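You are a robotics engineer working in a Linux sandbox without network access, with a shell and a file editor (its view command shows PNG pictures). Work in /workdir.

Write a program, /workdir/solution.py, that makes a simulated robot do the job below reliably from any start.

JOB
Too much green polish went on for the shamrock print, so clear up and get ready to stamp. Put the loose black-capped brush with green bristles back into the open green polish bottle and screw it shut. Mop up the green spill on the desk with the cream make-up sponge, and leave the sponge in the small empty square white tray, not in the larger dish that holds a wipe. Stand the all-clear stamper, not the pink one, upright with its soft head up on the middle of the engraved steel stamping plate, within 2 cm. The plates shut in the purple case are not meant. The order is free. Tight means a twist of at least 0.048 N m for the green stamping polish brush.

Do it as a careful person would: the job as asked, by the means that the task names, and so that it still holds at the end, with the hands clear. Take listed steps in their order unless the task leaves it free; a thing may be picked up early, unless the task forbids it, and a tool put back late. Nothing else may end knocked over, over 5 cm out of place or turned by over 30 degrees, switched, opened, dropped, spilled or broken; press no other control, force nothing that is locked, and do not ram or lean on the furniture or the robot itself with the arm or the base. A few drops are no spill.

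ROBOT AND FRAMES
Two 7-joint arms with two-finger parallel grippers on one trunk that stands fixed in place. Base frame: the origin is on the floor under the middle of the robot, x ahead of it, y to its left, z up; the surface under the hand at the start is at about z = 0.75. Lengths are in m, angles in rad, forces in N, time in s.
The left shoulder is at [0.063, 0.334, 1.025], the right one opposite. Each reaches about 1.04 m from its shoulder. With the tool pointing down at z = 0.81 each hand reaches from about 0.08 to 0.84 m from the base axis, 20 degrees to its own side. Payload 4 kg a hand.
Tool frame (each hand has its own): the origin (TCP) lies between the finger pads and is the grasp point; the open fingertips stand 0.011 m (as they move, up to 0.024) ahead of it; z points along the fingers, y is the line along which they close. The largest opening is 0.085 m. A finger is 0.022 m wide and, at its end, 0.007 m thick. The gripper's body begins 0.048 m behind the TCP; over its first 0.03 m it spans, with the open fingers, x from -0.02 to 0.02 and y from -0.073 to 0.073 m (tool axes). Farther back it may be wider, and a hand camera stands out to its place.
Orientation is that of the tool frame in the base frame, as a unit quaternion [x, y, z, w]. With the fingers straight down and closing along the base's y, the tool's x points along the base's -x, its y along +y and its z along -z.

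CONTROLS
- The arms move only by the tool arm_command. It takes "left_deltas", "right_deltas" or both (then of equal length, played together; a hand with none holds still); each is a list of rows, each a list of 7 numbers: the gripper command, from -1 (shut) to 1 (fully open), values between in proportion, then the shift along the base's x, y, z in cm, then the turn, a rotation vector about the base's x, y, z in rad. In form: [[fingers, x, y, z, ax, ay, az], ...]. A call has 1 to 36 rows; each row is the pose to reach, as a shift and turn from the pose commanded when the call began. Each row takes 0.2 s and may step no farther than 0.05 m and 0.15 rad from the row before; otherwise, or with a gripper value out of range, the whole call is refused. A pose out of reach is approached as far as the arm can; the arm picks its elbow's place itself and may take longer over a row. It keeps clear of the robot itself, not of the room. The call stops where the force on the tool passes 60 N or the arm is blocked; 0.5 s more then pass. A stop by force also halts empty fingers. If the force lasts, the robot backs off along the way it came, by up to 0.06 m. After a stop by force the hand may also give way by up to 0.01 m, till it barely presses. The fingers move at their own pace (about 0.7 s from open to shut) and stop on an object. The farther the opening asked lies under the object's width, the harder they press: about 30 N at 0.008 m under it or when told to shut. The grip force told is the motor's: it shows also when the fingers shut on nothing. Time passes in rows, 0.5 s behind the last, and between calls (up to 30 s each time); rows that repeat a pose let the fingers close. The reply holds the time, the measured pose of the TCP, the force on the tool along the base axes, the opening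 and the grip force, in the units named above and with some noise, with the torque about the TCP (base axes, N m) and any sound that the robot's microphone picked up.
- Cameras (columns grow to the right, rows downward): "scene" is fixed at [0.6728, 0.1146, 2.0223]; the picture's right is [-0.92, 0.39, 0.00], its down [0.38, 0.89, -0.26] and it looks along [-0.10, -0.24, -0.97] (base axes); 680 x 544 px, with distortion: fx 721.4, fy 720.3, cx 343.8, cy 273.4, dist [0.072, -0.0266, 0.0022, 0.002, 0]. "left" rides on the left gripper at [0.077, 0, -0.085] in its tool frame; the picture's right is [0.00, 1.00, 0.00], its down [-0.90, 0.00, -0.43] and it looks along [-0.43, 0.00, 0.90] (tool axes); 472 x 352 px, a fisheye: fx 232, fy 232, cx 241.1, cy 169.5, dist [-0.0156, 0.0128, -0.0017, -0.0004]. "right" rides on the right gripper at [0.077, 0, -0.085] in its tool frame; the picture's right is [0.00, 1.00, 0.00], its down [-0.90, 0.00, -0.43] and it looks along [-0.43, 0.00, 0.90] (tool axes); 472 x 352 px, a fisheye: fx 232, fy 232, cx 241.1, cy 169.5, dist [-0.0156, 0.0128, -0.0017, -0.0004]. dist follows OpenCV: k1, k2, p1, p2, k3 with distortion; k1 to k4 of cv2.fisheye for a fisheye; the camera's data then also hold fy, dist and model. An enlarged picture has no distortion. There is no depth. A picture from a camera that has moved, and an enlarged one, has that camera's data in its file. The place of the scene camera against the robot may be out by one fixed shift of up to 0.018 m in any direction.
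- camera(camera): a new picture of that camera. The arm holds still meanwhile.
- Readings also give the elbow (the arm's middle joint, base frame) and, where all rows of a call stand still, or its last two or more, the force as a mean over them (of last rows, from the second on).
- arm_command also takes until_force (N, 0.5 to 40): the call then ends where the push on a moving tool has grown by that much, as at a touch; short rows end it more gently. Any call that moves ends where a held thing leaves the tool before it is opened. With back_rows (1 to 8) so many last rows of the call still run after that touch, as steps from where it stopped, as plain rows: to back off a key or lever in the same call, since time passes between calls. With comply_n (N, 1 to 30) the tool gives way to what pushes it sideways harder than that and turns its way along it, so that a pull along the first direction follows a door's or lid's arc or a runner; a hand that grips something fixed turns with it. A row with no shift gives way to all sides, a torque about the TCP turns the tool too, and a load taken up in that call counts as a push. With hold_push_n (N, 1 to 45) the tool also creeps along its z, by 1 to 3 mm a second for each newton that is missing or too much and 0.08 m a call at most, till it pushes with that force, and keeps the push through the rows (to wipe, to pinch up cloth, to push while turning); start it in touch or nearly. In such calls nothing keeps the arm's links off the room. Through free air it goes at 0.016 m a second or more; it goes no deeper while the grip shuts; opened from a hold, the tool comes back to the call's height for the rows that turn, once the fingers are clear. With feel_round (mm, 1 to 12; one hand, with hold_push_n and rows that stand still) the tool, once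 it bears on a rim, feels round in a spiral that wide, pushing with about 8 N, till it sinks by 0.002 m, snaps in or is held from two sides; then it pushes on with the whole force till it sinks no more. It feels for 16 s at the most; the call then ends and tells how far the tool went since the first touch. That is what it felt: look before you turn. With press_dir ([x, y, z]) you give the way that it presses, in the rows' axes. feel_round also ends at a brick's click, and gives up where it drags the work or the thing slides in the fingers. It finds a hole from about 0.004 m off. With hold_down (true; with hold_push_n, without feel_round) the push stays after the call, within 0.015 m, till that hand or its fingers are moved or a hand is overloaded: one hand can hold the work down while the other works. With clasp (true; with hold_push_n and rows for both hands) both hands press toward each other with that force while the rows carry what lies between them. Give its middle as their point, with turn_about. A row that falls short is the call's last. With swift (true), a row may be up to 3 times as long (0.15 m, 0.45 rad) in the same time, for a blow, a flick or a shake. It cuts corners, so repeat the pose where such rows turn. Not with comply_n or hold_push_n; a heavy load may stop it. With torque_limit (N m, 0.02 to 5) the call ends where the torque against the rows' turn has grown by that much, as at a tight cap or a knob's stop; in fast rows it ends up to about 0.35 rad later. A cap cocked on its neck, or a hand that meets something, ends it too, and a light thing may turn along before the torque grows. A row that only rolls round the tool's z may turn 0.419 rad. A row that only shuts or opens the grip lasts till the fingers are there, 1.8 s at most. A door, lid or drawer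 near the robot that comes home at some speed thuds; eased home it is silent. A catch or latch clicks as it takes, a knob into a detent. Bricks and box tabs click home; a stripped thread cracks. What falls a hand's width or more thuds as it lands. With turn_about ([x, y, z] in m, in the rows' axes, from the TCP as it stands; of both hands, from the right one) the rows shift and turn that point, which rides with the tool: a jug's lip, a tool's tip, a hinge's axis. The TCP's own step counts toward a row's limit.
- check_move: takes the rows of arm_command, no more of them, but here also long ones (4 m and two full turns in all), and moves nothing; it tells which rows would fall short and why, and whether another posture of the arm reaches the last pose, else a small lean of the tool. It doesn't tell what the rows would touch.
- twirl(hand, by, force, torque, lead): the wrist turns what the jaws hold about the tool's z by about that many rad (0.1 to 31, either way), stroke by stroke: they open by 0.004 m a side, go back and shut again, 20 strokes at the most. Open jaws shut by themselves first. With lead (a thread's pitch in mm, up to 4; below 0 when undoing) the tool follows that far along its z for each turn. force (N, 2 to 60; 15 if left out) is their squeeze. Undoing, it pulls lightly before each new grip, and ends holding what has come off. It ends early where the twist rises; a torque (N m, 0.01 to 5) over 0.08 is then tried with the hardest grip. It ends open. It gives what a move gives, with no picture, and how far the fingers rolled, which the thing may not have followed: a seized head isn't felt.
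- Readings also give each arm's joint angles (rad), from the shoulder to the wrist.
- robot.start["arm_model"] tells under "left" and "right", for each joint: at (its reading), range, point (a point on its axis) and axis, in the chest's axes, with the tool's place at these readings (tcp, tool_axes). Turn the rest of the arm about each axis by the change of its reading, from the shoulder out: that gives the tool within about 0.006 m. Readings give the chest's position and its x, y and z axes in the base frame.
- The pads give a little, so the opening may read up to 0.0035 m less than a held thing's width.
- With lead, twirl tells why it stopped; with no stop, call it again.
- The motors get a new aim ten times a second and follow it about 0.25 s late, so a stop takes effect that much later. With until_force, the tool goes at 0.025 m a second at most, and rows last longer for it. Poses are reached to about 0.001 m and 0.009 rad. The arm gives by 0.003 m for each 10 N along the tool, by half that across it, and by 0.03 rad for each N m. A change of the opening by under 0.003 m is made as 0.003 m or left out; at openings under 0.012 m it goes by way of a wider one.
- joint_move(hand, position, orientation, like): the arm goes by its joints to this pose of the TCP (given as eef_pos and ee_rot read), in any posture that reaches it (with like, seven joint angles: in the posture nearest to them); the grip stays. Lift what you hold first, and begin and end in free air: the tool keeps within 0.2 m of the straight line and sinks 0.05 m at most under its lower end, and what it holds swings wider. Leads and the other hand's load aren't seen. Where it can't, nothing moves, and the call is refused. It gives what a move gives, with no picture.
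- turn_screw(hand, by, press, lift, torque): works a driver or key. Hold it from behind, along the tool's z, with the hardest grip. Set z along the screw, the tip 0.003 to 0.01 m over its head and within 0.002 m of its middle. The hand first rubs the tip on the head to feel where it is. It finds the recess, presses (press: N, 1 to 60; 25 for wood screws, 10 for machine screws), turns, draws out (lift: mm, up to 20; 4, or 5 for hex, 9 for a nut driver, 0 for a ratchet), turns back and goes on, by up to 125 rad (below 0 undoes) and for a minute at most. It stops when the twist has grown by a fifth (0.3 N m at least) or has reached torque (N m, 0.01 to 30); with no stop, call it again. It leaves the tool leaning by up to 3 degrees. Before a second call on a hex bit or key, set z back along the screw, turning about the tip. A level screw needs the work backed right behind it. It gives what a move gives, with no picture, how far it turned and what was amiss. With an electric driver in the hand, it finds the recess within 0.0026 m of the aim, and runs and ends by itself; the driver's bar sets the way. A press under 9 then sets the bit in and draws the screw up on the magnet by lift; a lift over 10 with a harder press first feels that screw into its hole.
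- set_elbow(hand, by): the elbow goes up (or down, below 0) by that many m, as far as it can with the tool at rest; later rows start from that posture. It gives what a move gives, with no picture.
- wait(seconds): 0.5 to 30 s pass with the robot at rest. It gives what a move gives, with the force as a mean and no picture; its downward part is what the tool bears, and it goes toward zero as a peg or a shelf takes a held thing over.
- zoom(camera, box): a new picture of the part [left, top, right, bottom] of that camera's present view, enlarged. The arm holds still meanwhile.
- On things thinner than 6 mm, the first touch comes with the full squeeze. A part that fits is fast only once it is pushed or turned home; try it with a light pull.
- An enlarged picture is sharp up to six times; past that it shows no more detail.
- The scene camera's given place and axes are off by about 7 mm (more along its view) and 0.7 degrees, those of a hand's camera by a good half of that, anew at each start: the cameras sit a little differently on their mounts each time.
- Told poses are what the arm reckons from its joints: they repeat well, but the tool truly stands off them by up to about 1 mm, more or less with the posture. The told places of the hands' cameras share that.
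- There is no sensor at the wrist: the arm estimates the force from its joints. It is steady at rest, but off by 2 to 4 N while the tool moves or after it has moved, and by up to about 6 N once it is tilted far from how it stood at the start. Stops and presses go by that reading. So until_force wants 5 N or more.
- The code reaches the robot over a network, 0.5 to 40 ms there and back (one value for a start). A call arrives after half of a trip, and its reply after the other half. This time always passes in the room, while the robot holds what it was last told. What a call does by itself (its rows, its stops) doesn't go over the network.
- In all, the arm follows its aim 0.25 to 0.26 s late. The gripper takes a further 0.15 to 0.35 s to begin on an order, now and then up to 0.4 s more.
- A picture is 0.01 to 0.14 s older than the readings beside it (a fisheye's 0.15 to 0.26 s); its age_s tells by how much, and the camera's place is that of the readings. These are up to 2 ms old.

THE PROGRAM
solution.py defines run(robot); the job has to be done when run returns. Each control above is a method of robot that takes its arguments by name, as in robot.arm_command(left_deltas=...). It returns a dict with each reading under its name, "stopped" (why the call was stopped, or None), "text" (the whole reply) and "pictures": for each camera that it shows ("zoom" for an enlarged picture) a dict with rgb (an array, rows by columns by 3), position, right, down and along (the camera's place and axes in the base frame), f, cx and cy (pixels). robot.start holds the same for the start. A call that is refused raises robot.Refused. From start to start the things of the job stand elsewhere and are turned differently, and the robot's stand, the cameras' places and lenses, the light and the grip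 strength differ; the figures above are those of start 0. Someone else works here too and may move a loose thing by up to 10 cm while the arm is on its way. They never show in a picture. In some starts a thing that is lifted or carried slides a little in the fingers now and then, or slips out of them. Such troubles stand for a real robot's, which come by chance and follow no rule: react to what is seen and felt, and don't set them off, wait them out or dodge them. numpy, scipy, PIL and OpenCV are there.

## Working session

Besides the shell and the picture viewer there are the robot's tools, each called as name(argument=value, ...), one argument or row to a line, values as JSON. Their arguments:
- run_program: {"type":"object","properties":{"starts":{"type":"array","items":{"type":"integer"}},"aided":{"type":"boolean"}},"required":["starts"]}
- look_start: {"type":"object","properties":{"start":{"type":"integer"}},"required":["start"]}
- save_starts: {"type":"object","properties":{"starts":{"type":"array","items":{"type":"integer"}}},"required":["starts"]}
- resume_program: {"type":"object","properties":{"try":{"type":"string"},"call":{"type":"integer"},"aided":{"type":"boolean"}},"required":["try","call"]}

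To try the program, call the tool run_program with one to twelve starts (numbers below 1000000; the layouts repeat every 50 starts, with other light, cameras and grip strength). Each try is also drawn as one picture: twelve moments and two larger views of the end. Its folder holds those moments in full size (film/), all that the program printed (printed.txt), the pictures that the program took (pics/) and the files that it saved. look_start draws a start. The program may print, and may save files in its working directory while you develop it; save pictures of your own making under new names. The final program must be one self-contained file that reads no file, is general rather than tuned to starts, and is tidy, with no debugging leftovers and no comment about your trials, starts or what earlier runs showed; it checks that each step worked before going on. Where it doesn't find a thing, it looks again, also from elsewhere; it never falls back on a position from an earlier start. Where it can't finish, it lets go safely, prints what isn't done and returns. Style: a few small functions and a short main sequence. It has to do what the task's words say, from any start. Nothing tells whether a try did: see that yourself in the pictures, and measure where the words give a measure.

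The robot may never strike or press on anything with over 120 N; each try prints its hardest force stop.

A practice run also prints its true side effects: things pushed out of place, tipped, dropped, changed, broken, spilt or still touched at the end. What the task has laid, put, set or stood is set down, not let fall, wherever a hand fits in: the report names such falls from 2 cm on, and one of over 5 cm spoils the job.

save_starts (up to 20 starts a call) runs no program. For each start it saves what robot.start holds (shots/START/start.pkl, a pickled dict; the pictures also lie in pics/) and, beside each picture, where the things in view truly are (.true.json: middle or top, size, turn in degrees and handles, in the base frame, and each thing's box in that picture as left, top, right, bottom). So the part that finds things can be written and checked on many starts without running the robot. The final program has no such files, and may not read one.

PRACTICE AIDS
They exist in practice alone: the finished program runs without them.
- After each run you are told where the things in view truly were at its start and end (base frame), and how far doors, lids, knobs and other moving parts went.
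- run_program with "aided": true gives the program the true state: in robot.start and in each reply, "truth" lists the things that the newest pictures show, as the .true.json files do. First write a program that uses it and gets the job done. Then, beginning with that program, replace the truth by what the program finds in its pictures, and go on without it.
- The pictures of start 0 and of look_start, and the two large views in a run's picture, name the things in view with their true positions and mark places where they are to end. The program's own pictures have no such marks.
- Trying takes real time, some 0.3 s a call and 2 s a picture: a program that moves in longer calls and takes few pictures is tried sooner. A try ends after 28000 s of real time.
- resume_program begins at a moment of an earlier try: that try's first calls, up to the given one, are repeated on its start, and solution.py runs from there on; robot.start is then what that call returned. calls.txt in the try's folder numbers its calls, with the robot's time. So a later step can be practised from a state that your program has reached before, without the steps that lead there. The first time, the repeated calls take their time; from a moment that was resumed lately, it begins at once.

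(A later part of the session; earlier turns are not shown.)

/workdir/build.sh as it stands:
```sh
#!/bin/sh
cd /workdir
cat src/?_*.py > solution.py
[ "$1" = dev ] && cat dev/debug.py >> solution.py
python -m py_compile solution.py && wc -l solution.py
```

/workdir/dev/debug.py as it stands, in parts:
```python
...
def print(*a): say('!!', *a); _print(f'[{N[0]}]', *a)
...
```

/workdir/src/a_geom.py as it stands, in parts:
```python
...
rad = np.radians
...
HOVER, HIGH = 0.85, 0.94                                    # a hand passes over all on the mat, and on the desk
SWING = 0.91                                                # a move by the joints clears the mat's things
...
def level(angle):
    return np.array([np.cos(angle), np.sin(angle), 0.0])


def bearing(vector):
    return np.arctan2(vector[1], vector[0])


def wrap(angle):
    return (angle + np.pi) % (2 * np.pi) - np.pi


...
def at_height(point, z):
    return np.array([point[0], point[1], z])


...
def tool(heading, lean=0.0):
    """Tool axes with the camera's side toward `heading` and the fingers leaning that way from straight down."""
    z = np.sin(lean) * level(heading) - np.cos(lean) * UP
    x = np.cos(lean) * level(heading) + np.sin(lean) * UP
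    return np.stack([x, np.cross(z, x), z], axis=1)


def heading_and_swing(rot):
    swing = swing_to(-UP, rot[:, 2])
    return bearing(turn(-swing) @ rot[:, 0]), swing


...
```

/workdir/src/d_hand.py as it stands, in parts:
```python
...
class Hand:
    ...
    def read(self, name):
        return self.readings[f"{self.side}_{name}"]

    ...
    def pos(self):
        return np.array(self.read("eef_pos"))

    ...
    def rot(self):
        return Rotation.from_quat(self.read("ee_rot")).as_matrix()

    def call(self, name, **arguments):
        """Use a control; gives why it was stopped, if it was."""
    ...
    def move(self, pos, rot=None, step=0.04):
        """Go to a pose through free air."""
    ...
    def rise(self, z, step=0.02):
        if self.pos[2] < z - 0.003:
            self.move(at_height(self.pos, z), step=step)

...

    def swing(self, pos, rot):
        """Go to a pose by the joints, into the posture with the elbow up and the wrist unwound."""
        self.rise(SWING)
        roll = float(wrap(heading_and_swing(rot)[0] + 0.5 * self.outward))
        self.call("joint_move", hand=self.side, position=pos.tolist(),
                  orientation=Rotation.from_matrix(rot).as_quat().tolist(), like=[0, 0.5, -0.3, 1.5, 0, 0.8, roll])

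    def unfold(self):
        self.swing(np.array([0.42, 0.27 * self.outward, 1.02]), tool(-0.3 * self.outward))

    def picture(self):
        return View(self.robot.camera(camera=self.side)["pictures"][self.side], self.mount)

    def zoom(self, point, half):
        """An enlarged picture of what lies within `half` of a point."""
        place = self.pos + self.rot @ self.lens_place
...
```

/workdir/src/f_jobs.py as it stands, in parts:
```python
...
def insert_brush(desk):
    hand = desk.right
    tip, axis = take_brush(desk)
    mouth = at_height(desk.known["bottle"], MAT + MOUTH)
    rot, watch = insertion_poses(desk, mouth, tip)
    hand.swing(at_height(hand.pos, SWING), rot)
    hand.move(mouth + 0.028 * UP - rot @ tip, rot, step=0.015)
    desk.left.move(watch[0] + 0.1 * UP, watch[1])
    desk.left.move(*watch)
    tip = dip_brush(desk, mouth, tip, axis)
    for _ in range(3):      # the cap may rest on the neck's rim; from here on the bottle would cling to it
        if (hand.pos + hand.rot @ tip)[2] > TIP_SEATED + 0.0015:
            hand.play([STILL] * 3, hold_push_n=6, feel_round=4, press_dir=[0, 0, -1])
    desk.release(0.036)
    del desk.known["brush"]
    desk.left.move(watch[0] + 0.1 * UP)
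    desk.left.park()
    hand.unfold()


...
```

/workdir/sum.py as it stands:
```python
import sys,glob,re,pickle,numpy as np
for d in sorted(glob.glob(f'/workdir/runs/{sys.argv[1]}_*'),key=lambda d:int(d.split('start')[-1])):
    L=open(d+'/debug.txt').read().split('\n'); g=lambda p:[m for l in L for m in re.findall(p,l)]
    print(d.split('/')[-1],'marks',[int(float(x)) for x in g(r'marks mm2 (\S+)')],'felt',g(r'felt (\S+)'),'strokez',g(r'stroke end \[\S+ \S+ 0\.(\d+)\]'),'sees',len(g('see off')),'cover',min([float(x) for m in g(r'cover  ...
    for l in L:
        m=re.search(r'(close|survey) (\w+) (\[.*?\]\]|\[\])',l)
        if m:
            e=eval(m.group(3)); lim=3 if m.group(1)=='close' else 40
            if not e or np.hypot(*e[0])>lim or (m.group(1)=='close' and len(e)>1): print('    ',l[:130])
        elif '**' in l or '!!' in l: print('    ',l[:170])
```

run_program(
  starts=[16],
  aided=true,
)

```text
start 16: the program ran to its end; ended at 587 s after 200 calls; force stops 0; side effects: none; picture: runs/047_start16/film.png
truly, at the start (base frame, m): stamping polish bottle middle [0.622, -0.06, 0.768], turned 58.0 degrees; make-up sponge middle [0.46, 0.14, 0.761]; bead tray middle [0.481, -0.396, 0.755], turned -70.0 degrees; nail stamper middle [0.669, -0.283, 0.777], turned 91.0 degrees; spring stamping plate middle [0.718, -0.117, 0.753], turned -128.0 degrees; thirty second key middle [0.635, -0.585, 0.829], slid to -0.0 (shut 0.0, open 0.002); emery board middle [0.638, -0.51, 0.752], turned 0.0 degrees; small glass cup middle [0.77, -0.375, 0.765], turned -90.0 degrees; green stamping polish brush middle [0.711, -0.125, 0.762], turned 116.0 degrees; wipe dish middle [0.69, 0.185, 0.754], turned -86.0 degrees; lint-free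 wipe middle [0.695, 0.182, 0.755], its own corners [[0.659, 0.211, 0.755], [0.669, 0.152, 0.755], [0.73, 0.154, 0.755], [0.72, 0.213, 0.755]], 100% lying open; flowered table mat middle [0.705, -0.1, 0.751], turned -90.0 degrees; remover pump lid middle [0.807, 0.19, 0.849], turned to 0.1 degrees (shut 0.0, open 150.0); nail curing lamp middle [0.66, -0.63, 0.789], turned -90.0 degrees
truly, at the end (base frame, m): stamping polish bottle middle [0.622, -0.06, 0.768], turned 58.0 degrees; make-up sponge middle [0.46, 0.14, 0.761]; bead tray middle [0.481, -0.396, 0.755], turned -70.0 degrees; nail stamper middle [0.669, -0.283, 0.777], turned 91.0 degrees; spring stamping plate middle [0.718, -0.117, 0.753], turned -128.0 degrees; green stamping polish brush middle [0.711, -0.125, 0.762], turned 116.0 degrees; flowered table mat middle [0.705, -0.1, 0.751], turned -90.0 degrees; gold stamping polish brush middle [0.94, -0.072, 0.786], turned -84.0 degrees; red stamping polish brush middle [0.94, -0.128, 0.786], turned -75.0 degrees; scraper card middle [0.755, 0.048, 0.752], turned -12.0 degrees; black stamping polish brush middle [0.94, -0.016, 0.786], turned -93.0 degrees; stamping polish bottle middle [0.94, -0.072, 0.775], turned -84.0 degrees; stamping polish bottle middle [0.94, -0.128, 0.775], turned -75.0 degrees; stamping polish bottle middle [0.94, -0.016, 0.775], turned -93.0 degrees; gel top coat brush middle [0.987, -0.05, 0.824], turned -98.0 degrees; white stamping polish brush middle [0.94, 0.04, 0.786], turned -102.0 degrees
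truly, parts that move: thirty second key slides from 0 (shut) to 2 (open) mm: -0 at the start, -0 to -0 on the way, -0 at the end; remover pump lid turns from 0 (shut) to 150 (open) degrees: 0.1 at the start, 0.1 to 0.1 on the way, 0.1 at the end; plate case lid turns from 0 (shut) to 110 (open) degrees: -0 at the start, -0 to -0 on the way, -0 at the end; sixty second key slides from 0 (shut) to 2 (open) mm: -0 at the start, -0 to -0 on the way, -0 at the end; polish mixer cup slides from 0 (shut) to 3 (open) mm: -0 at the start, -0 to -0 on the way, -0 at the end
```

```bash
cd /workdir; grep -v joint_move runs/047_start16/debug.txt | cut -c1-220
```

```text
[10] case 0 [0.68 0.02] -30 [0.6  0.01] -140 [ 1.2  1.2  0.8  1.2  0.3  0.8 -1.6] [ 0.8  1.   0.4  0.8 -0.   1.1 -1.1] [ 0.6  0.7  0.1  1.8 -1.   0.2 -2. ]
[18] case 1 [ 0.63 -0.13] 0 [ 0.78 -0.15] -140 [ 1.   0.9  0.7  2.1 -0.2 -0.5 -0.5] [ 0.6  0.7  0.3  1.6 -0.1  0.6 -0.3] [ 0.3  0.9  0.4  1.3 -1.1  0.7 -1.8]
[26] case 2 [ 0.69 -0.24] 30 [ 0.76 -0.11] -140 [-0.6  1.  -0.8  2.   0.2 -0.4  0.7] [-0.1  0.8 -0.2  1.4  0.   0.6  0.4] [ 0.3  0.9  0.3  1.4 -1.   0.6 -1.9]
[34] case 3 [ 0.64 -0.03] -55 [ 0.64 -0.14] 175 [ 1.1  1.3  0.8  0.9  0.2  1.3 -1.8] [ 0.8  1.   0.5  0.9 -0.1  1.2 -1.5] [ 0.4  0.7 -0.1  1.8  1.2  0.4  1.5]
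[42] case 4 [ 0.59 -0.14] 60 [ 0.61 -0.2 ] -120 [-0.7  1.1 -1.   2.   0.2 -0.   1.1] [-0.1  0.7 -0.6  1.6  0.2  0.6  0.7] [-0.1  0.7 -0.1  1.8 -0.9  0.6 -1.3]
[49] case 5 [ 0.74 -0.17] -30 [0.69 0.02] -140 [ 1.1  1.2  1.   1.5  0.   0.3 -1.3] [ 0.5  0.9  0.4  1.1 -0.1  0.9 -0.8] [ 0.7  0.8  0.4  1.5 -1.   0.4 -2.1]
[56] case 6 [ 0.79 -0.05] -30 [ 0.7  -0.19] -140 [ 1.   1.2  0.8  1.   0.3  0.7 -1.5] [ 0.5  1.3  0.3  0.1 -0.   1.5 -1. ] [ 0.   0.7  0.   1.6 -0.9  0.5 -1.7]
[64] case 7 [0.6  0.02] 0 [ 0.69 -0.24] -140 [ 1.5  1.1  1.   1.9 -0.  -0.1 -1.1] [ 0.9  0.8  0.3  1.4 -0.   0.7 -0.7] [ 0.   0.7  0.2  1.7 -1.1  0.6 -1.5]
[72] case 8 [ 0.71 -0.03] 30 [0.72 0.  ] 175 [ 0.3  0.9 -0.2  1.8  0.1 -0.5  0.1] [ 0.4  0.9 -0.1  1.1  0.1  0.8  0.1] [ 0.5  0.9 -0.3  1.2  1.   0.7  1.8]
[79] case 9 [ 0.57 -0.1 ] -55 [ 0.68 -0.26] -120 [ 1.3  1.2  0.9  1.4  0.1  1.  -1.8] [ 1.   0.8  0.6  1.4 -0.1  1.  -1.4] [-0.   0.8  0.3  1.5 -1.   0.9 -1.2]
[87] case 10 [ 0.71 -0.01] 60 [ 0.71 -0.2 ] -140 [-0.3  1.2 -0.9  1.5  0.1  0.1  1. ] [ 0.2  1.  -0.4  0.9  0.1  1.   0.6] [ 0.1  0.8  0.1  1.6 -1.   0.5 -1.7]
[94] case 11 [ 0.76 -0.11] -30 [ 0.69 -0.05] -140 [ 1.   1.2  0.9  1.3  0.2  0.5 -1.4] [ 0.6  1.1  0.4  0.8 -0.1  1.1 -0.9] [ 0.5  0.8  0.2  1.5 -1.   0.4 -1.9]
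[101] case 12 [ 0.6  -0.02] -30 [ 0.74 -0.04] -140 [ 1.5  1.2  1.   1.5  0.2  0.6 -1.6] [ 0.9  0.8  0.5  1.3 -0.1  0.9 -1.1] [ 0.5  0.9  0.4  1.4 -1.   0.6 -2. ]
[109] case 13 [ 0.61 -0.03] 0 [ 0.61 -0.25] 175 [ 1.4  1.   0.9  2.  -0.1 -0.2 -0.9] [ 0.8  0.7  0.3  1.5 -0.   0.7 -0.6] [ 0.7  0.6  0.6  2.1  1.3 -0.2  1.4]
[117] case 14 [ 0.77 -0.01] 30 [ 0.79 -0.13] -120 [ 0.2  0.9 -0.2  1.6  0.1 -0.3  0.2] [ 0.4  1.1 -0.1  0.8  0.   1.   0.1] [ 0.1  1.   0.1  1.  -0.8  0.9 -1.7]
[124] case 15 [ 0.63 -0.25] -55 [ 0.73 -0.06] -140 [ 1.2  1.2  1.1  1.7 -0.   0.6 -1.6] [ 0.7  0.8  0.7  1.5 -0.2  0.9 -1.1] [ 0.5  0.9  0.4  1.4 -1.1  0.6 -1.9]
[132] case 16 [ 0.76 -0.17] 60 [ 0.62 -0.08] -140 [-0.5  1.2 -0.9  1.3 -0.1  0.5  1.4] [-0.   1.  -0.4  0.9  0.1  1.   0.9] [ 0.3  0.6 -0.   1.9 -1.2  0.2 -1.6]
[139] case 17 [0.75 0.02] -30 [ 0.6  -0.13] -140 [ 1.   1.3  0.7  0.9  0.3  0.9 -1.6] [ 0.6  1.4  0.4  0.  -0.1  1.6 -1.1] [ 0.1  0.6 -0.2  1.9 -1.3  0.2 -1.4]
[147] case 18 [ 0.77 -0.13] -30 [ 0.71 -0.27] 175 [ 1.   1.2  0.9  1.3  0.1  0.4 -1.4] [ 0.5  1.1  0.4  0.8 -0.1  1.1 -0.8] [ 0.   0.7 -0.2  1.7  1.1  0.3  1.9]
[154] case 19 [0.72 0.01] 0 [ 0.77 -0.01] -120 [ 1.2  1.1  0.9  1.6  0.  -0.  -1. ] [ 0.6  1.   0.2  0.9 -0.   0.9 -0.5] [ 0.3  1.   0.2  1.  -0.8  0.9 -1.9]
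[162] case 20 [ 0.72 -0.18] 30 [ 0.76 -0.21] -140 [-0.4  0.9 -0.6  1.9  0.2 -0.4  0.5] [ 0.1  0.8 -0.2  1.3  0.   0.7  0.3] [ 0.1  0.8  0.2  1.4 -1.   0.6 -1.7]
[169] case 21 [ 0.76 -0.23] -55 [ 0.77 -0.23] -140 [ 0.9  1.3  0.9  1.1  0.1  0.9 -1.6] [ 0.5  1.1  0.5  0.8 -0.2  1.2 -1.1] [ 0.1  0.9  0.3  1.3 -1.   0.7 -1.7]
[177] case 22 [ 0.65 -0.16] 60 [ 0.74 -0.22] -140 [-0.7  1.2 -1.1  1.8  0.1  0.2  1.2] [-0.1  0.8 -0.5  1.4  0.1  0.7  0.8] [ 0.1  0.8  0.1  1.5 -1.   0.6 -1.7]
[185] case 23 [ 0.66 -0.25] -30 [ 0.63 -0.15] 175 [ 1.1  1.1  1.   2.  -0.2 -0.  -1. ] [ 0.6  0.7  0.5  1.5 -0.2  0.7 -0.6] [0.5 0.6 0.  1.9 1.2 0.3 1.5]
[192] case 24 [ 0.59 -0.07] -30 [ 0.66 -0.06] -120 [ 1.5  1.2  1.1  1.7  0.1  0.4 -1.5] [ 0.9  0.8  0.6  1.5 -0.1  0.8 -1. ] [ 0.4  0.8  0.2  1.5 -1.1  0.7 -1.5]
[200] case 25 [ 0.72 -0.13] 0 [ 0.79 -0.08] -140 [ 0.9  0.9  0.6  1.9 -0.1 -0.4 -0.5] [ 0.4  0.8  0.2  1.3 -0.1  0.7 -0.3] [ 0.4  0.9  0.4  1.2 -1.   0.7 -2. ]
```

```bash
cd /workdir; cp -r src /tmp/src_046; python - <<'E'
import re
def sub(path, a, b):
    s = open(path).read(); assert s.count(a) == 1, (path, a); open(path, 'w').write(s.replace(a, b))
sub('src/d_hand.py', '''    def swing(self, pos, rot):
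        """Go to a pose by the joints, into the posture with the elbow up and the wrist unwound."""
        self.rise(SWING)
        roll = float(wrap(heading_and_swing(rot)[0] + 0.5 * self.outward))
        self.call("joint_move", hand=self.side, position=pos.tolist(),
                  orientation=Rotation.from_matrix(rot).as_quat().tolist(), like=[0, 0.5, -0.3, 1.5, 0, 0.8, roll])

    def unfold(self):
        self.swing(np.array([0.42, 0.27 * self.outward, 1.02]), tool(-0.3 * self.outward))
''', '''    def unfold(self):
        """Bring the empty hand into the posture with the elbow up and the wrist unwound, if there is a way."""
        self.rise(SWING)
        with suppress(Trouble):
            self.call("joint_move", hand=self.side, position=[0.42, 0.27 * self.outward, 1.02],
                      orientation=Rotation.from_matrix(tool(-0.3 * self.outward)).as_quat().tolist(),
                      like=[0, 0.5, -0.3, 1.5, 0, 0.8, 0.2 * self.outward])
''')
sub('src/f_jobs.py', '''    hand.swing(at_height(hand.pos, SWING), rot)
''', '''    way = bearing(hand.rot[:, 0])
    hand.rise(HOVER + 0.015)
    hand.move(hand.pos - 0.1 * level(way), tool(way, rad(20)), step=0.015)      # righted, the wrist turns freely
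''')
E
python - <<'E'
import numpy as np
for o in (1,-1): print((-0.3*o+0.5*o))
E
./build.sh dev
```

```text
0.2
-0.2
1204 solution.py
```

run_program(
  starts=[1716,1038],
  aided=true,
)

```text
start 1716: the program ran to its end; ended at 657 s after 353 calls; force stops 0; side effects: none; picture: runs/048_start1716/film.png
truly, at the start (base frame, m): stamping polish bottle middle [0.622, -0.06, 0.768], turned 58.0 degrees; make-up sponge middle [0.46, 0.14, 0.761]; bead tray middle [0.481, -0.396, 0.755], turned -70.0 degrees; nail stamper middle [0.669, -0.283, 0.777], turned 91.0 degrees; spring stamping plate middle [0.718, -0.117, 0.753], turned -128.0 degrees; green stamping polish brush middle [0.711, -0.125, 0.762], turned 116.0 degrees; flowered table mat middle [0.705, -0.1, 0.751], turned -90.0 degrees; emery board middle [0.638, -0.51, 0.752], turned 0.0 degrees; thirty second key middle [0.635, -0.585, 0.829], slid to -0.0 (shut 0.0, open 0.002); small glass cup middle [0.77, -0.375, 0.765], turned -90.0 degrees; wipe dish middle [0.69, 0.185, 0.754], turned -86.0 degrees; lint-free wipe middle [0.695, 0.182, 0.755], its own corners [[0.659, 0.211, 0.755], [0.669, 0.152, 0.755], [0.73, 0.154, 0.755], [0.72, 0.213, 0.755]], 100% lying open; remover pump lid middle [0.807, 0.19, 0.849], turned to 0.1 degrees (shut 0.0, open 150.0)
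truly, at the end (base frame, m): stamping polish bottle middle [0.631, -0.056, 0.768], turned -169.0 degrees; make-up sponge middle [0.481, -0.395, 0.765]; bead tray middle [0.481, -0.396, 0.755], turned -70.0 degrees; nail stamper middle [0.718, -0.116, 0.779], turned 91.0 degrees; spring stamping plate middle [0.718, -0.116, 0.753], turned -128.0 degrees; thirty second key middle [0.635, -0.585, 0.829], slid to -0.0 (shut 0.0, open 0.002); emery board middle [0.638, -0.51, 0.752], turned 0.0 degrees; sixty second key middle [0.635, -0.675, 0.829], slid to -0.0 (shut 0.0, open 0.002); nail curing lamp middle [0.66, -0.63, 0.789], turned -90.0 degrees; plate case lid middle [0.7, 0.52, 0.782], turned to -0.0 degrees (shut 0.0, open 110.0); love stamping plate middle [0.698, 0.518, 0.758], turned -89.0 degrees; purple stand practice nail middle [0.42, -0.72, 0.766], turned -90.0 degrees; plate case middle [0.698, 0.52, 0.765], turned -90.0 degrees; small hand towel middle [0.663, 0.338, 0.753], its own corners [[0.563, 0.441, 0.753], [0.557, 0.244, 0.753], [0.756, 0.238, 0.753], [0.762, 0.435, 0.753]], 100% lying open; gold stand practice nail middle [0.5, -0.72, 0.766], turned -90.0 degrees; blue stand practice nail middle [0.42, -0.78, 0.766], turned -90.0 degrees
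truly, parts that move: thirty second key slides from 0 (shut) to 2 (open) mm: -0 at the start, -0 to -0 on the way, -0 at the end; remover pump lid turns from 0 (shut) to 150 (open) degrees: 0.1 at the start, 0.1 to 0.1 on the way, 0.1 at the end; plate case lid turns from 0 (shut) to 110 (open) degrees: -0 at the start, -0 to -0 on the way, -0 at the end; sixty second key slides from 0 (shut) to 2 (open) mm: -0 at the start, -0 to -0 on the way, -0 at the end; polish mixer switch slides from 0 (shut) to 9 (open) mm: 0 at the start, 0 to 0 on the way, 0 at the end; polish mixer cup slides from 0 (shut) to 3 (open) mm: -0 at the start, -0 to -0 on the way, -0 at the end

start 1038: the program ran to its end; ended at 824 s after 447 calls; force stops 0; side effects: none; picture: runs/048_start1038/film.png
truly, at the start (base frame, m): stamping polish bottle middle [0.649, 0.041, 0.768], turned -48.0 degrees; make-up sponge middle [0.46, 0.14, 0.761]; bead tray middle [0.429, -0.446, 0.755], turned -87.0 degrees; nail stamper middle [0.607, -0.289, 0.777], turned 37.0 degrees; spring stamping plate middle [0.718, -0.117, 0.753], turned -128.0 degrees; wipe dish middle [0.69, 0.185, 0.754], turned -86.0 degrees; lint-free wipe middle [0.695, 0.182, 0.755], its own corners [[0.659, 0.211, 0.755], [0.669, 0.152, 0.755], [0.73, 0.154, 0.755], [0.72, 0.213, 0.755]], 100% lying open; small glass cup middle [0.77, -0.375, 0.765], turned -90.0 degrees; emery board middle [0.638, -0.51, 0.752], turned 0.0 degrees; thirty second key middle [0.635, -0.585, 0.829], slid to -0.0 (shut 0.0, open 0.002); remover pump lid middle [0.807, 0.19, 0.849], turned to 0.1 degrees (shut 0.0, open 150.0); green stamping polish brush middle [0.711, -0.125, 0.762], turned 116.0 degrees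; flowered table mat middle [0.705, -0.1, 0.751], turned -90.0 degrees; small hand towel middle [0.663, 0.338, 0.753], its own corners [[0.563, 0.441, 0.753], [0.557, 0.244, 0.753], [0.756, 0.238, 0.753], [0.762, 0.435, 0.753]], 100% lying open; clean-up brush middle [0.815, -0.409, 0.754], turned -86.0 degrees; remover pump bottle middle [0.811, 0.19, 0.8], turned -90.0 degrees
truly, at the end (base frame, m): stamping polish bottle middle [0.651, 0.049, 0.768], turned 91.0 degrees; make-up sponge middle [0.429, -0.447, 0.765]; bead tray middle [0.429, -0.446, 0.755], turned -87.0 degrees; nail stamper middle [0.717, -0.117, 0.779], turned 41.0 degrees; spring stamping plate middle [0.718, -0.116, 0.753], turned -128.0 degrees; thirty second key middle [0.635, -0.585, 0.829], slid to -0.0 (shut 0.0, open 0.002); emery board middle [0.638, -0.51, 0.752], turned 0.0 degrees; sixty second key middle [0.635, -0.675, 0.829], slid to -0.0 (shut 0.0, open 0.002); plate case lid middle [0.7, 0.52, 0.782], turned to -0.0 degrees (shut 0.0, open 110.0); nail curing lamp middle [0.66, -0.63, 0.789], turned -90.0 degrees; love stamping plate middle [0.698, 0.518, 0.758], turned -89.0 degrees; purple stand practice nail middle [0.42, -0.72, 0.766], turned -90.0 degrees; plate case middle [0.698, 0.52, 0.765], turned -90.0 degrees; small hand towel middle [0.663, 0.338, 0.753], its own corners [[0.563, 0.441, 0.753], [0.557, 0.244, 0.753], [0.756, 0.238, 0.753], [0.762, 0.435, 0.753]], 100% lying open; gold stand practice nail middle [0.5, -0.72, 0.766], turned -90.0 degrees; blue stand practice nail middle [0.42, -0.78, 0.766], turned -90.0 degrees
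truly, parts that move: thirty second key slides from 0 (shut) to 2 (open) mm: -0 at the start, -0 to -0 on the way, -0 at the end; remover pump lid turns from 0 (shut) to 150 (open) degrees: 0.1 at the start, 0.1 to 0.1 on the way, 0.1 at the end; sixty second key slides from 0 (shut) to 2 (open) mm: -0 at the start, -0 to -0 on the way, -0 at the end; plate case lid turns from 0 (shut) to 110 (open) degrees: -0 at the start, -0 to -0 on the way, -0 at the end; polish mixer switch slides from 0 (shut) to 9 (open) mm: 0 at the start, 0 to 0 on the way, 0 at the end; polish mixer cup slides from 0 (shut) to 3 (open) mm: -0 at the start, -0 to -0 on the way, -0 at the end
```

```bash
cd /workdir; python sum.py 048 | cut -c1-200 | awk '/^0/{n=0} n++<12'; grep -h "see off\|lower short\|joint_move" runs/048*/debug.txt | cut -c1-200
```

```text
048_start1038 marks [1656, 139, 19, 0] felt ['55.9', '54.2', '52.8', '52.3'] strokez ['8096', '8097', '8097', '8109', '8097', '8107'] sees 2 cover 0.76 takes sp0 br0 br55 bo0 bo0 bo0 st0 grip ['26.4']
     [69] ** TRUTH stamper moved [0.607, -0.289, 0.777] -> [0.649, -0.246, 0.777] tilt 0
     [72] close stamper []  0.1s
     [76] close stamper []  0.1s
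     [81] close stamper []  0.1s
     [86] close stamper []  0.1s
     [90] close stamper []  0.1s
     [94] close stamper []  0.1s
     [99] close stamper []  0.1s
     [103] close stamper []  0.1s
     [107] close stamper []  0.1s
048_start1716 marks [1703, 190, 7, 0] felt ['55.3', '53.8', '52.1', '52.0'] strokez ['81', '8108', '8104', '8122'] sees 4 cover 0.74 takes sp0 br0 br55 bo0 bo0 bo0 st0 grip ['34.5']
[3] joint_move [ 0.1  0.2 -0.1  1.8  0.   1.2  0.1] [0.4201, -0.2698, 1.0205] 17.2
[292] lower short by 0.5 [-0.1  0.1] [-2.0, 1.8, 0.6] [ 0.1  1.3 -0.3  0.5  0.3  1.4 -1.3]
[311] see off [-1.1 -2.5 28.8] axis [-0.017  -0.0098 -0.9998] mouth [0.6479 0.0423 0.786 ] cover [0.78, 0.78] [0.649, 0.041, 0.768] [0.648, 0.039, 0.837] 1
[314] see off [-0.6  0.4 10.3] axis [-0.0201 -0.0123 -0.9997] mouth [0.6477 0.0424 0.786 ] cover [0.77, 0.76] [0.649, 0.041, 0.768] [0.649, 0.042, 0.818] 1
[316] lower short by 8.0 [1.7 0.8] [-1.8, -0.4, 0.7] [ 0.4  0.8 -0.1  1.6 -0.3  0.1 -2.7]
[326] joint_move [ 0.1  0.2 -0.1  1.8  0.   1.2  0.1] [0.4198, -0.2699, 1.0197] 602.0
[414] lower short by 1.7 [0.3 0.2] [-0.5, 0.7, 4.2] [ 0.3  1.2  0.1  0.7 -0.1  1.3  0.1]
[3] joint_move [ 0.1  0.2 -0.   1.8  0.   1.2  0.1] [0.4202, -0.2697, 1.0203] 16.7
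[194] lower short by -0.1 [0.5 0.3] [1.0, -0.4, 1.0] [ 0.2  1.3 -0.2  0.6  0.2  1.3 -0.8]
[213] see off [-0.8 -0.7 28.9] axis [-0.0125 -0.0075 -0.9999] mouth [ 0.6204 -0.0591  0.786 ] cover [0.81, 0.77] [0.622, -0.06, 0.768] [0.621, -0.06, 0.837] 0
[216] see off [-1.   0.8 10.2] axis [-0.0142 -0.0028 -0.9999] mouth [ 0.6205 -0.0603  0.786 ] cover [0.8, 0.74] [0.622, -0.06, 0.768] [0.622, -0.059, 0.819] 0
[219] see off [ 1.3 -0.3 10.2] axis [-0.0132 -0.0046 -0.9999] mouth [ 0.6204 -0.0598  0.786 ] cover [0.82, 0.75] [0.622, -0.06, 0.768] [0.624, -0.06, 0.819] 0
[222] see off [-0.7  0.2  9.9] axis [-0.0008 -0.0127 -0.9999] mouth [ 0.6203 -0.0595  0.786 ] cover [0.81, 0.75] [0.622, -0.06, 0.768] [0.622, -0.059, 0.818] 0
[224] lower short by 7.5 [0.9 0.3] [1.2, -0.6, 1.2] [ 0.1  0.8 -0.4  1.9 -0.6 -0.1 -2.1]
[232] joint_move [ 0.1  0.2 -0.1  1.8  0.   1.2  0.1] [0.4201, -0.2706, 1.0198] 439.5
[320] lower short by 1.6 [0.  0.1] [3.1, 0.0, 4.3] [ 0.3  1.2  0.   0.7 -0.   1.3  0. ]
```

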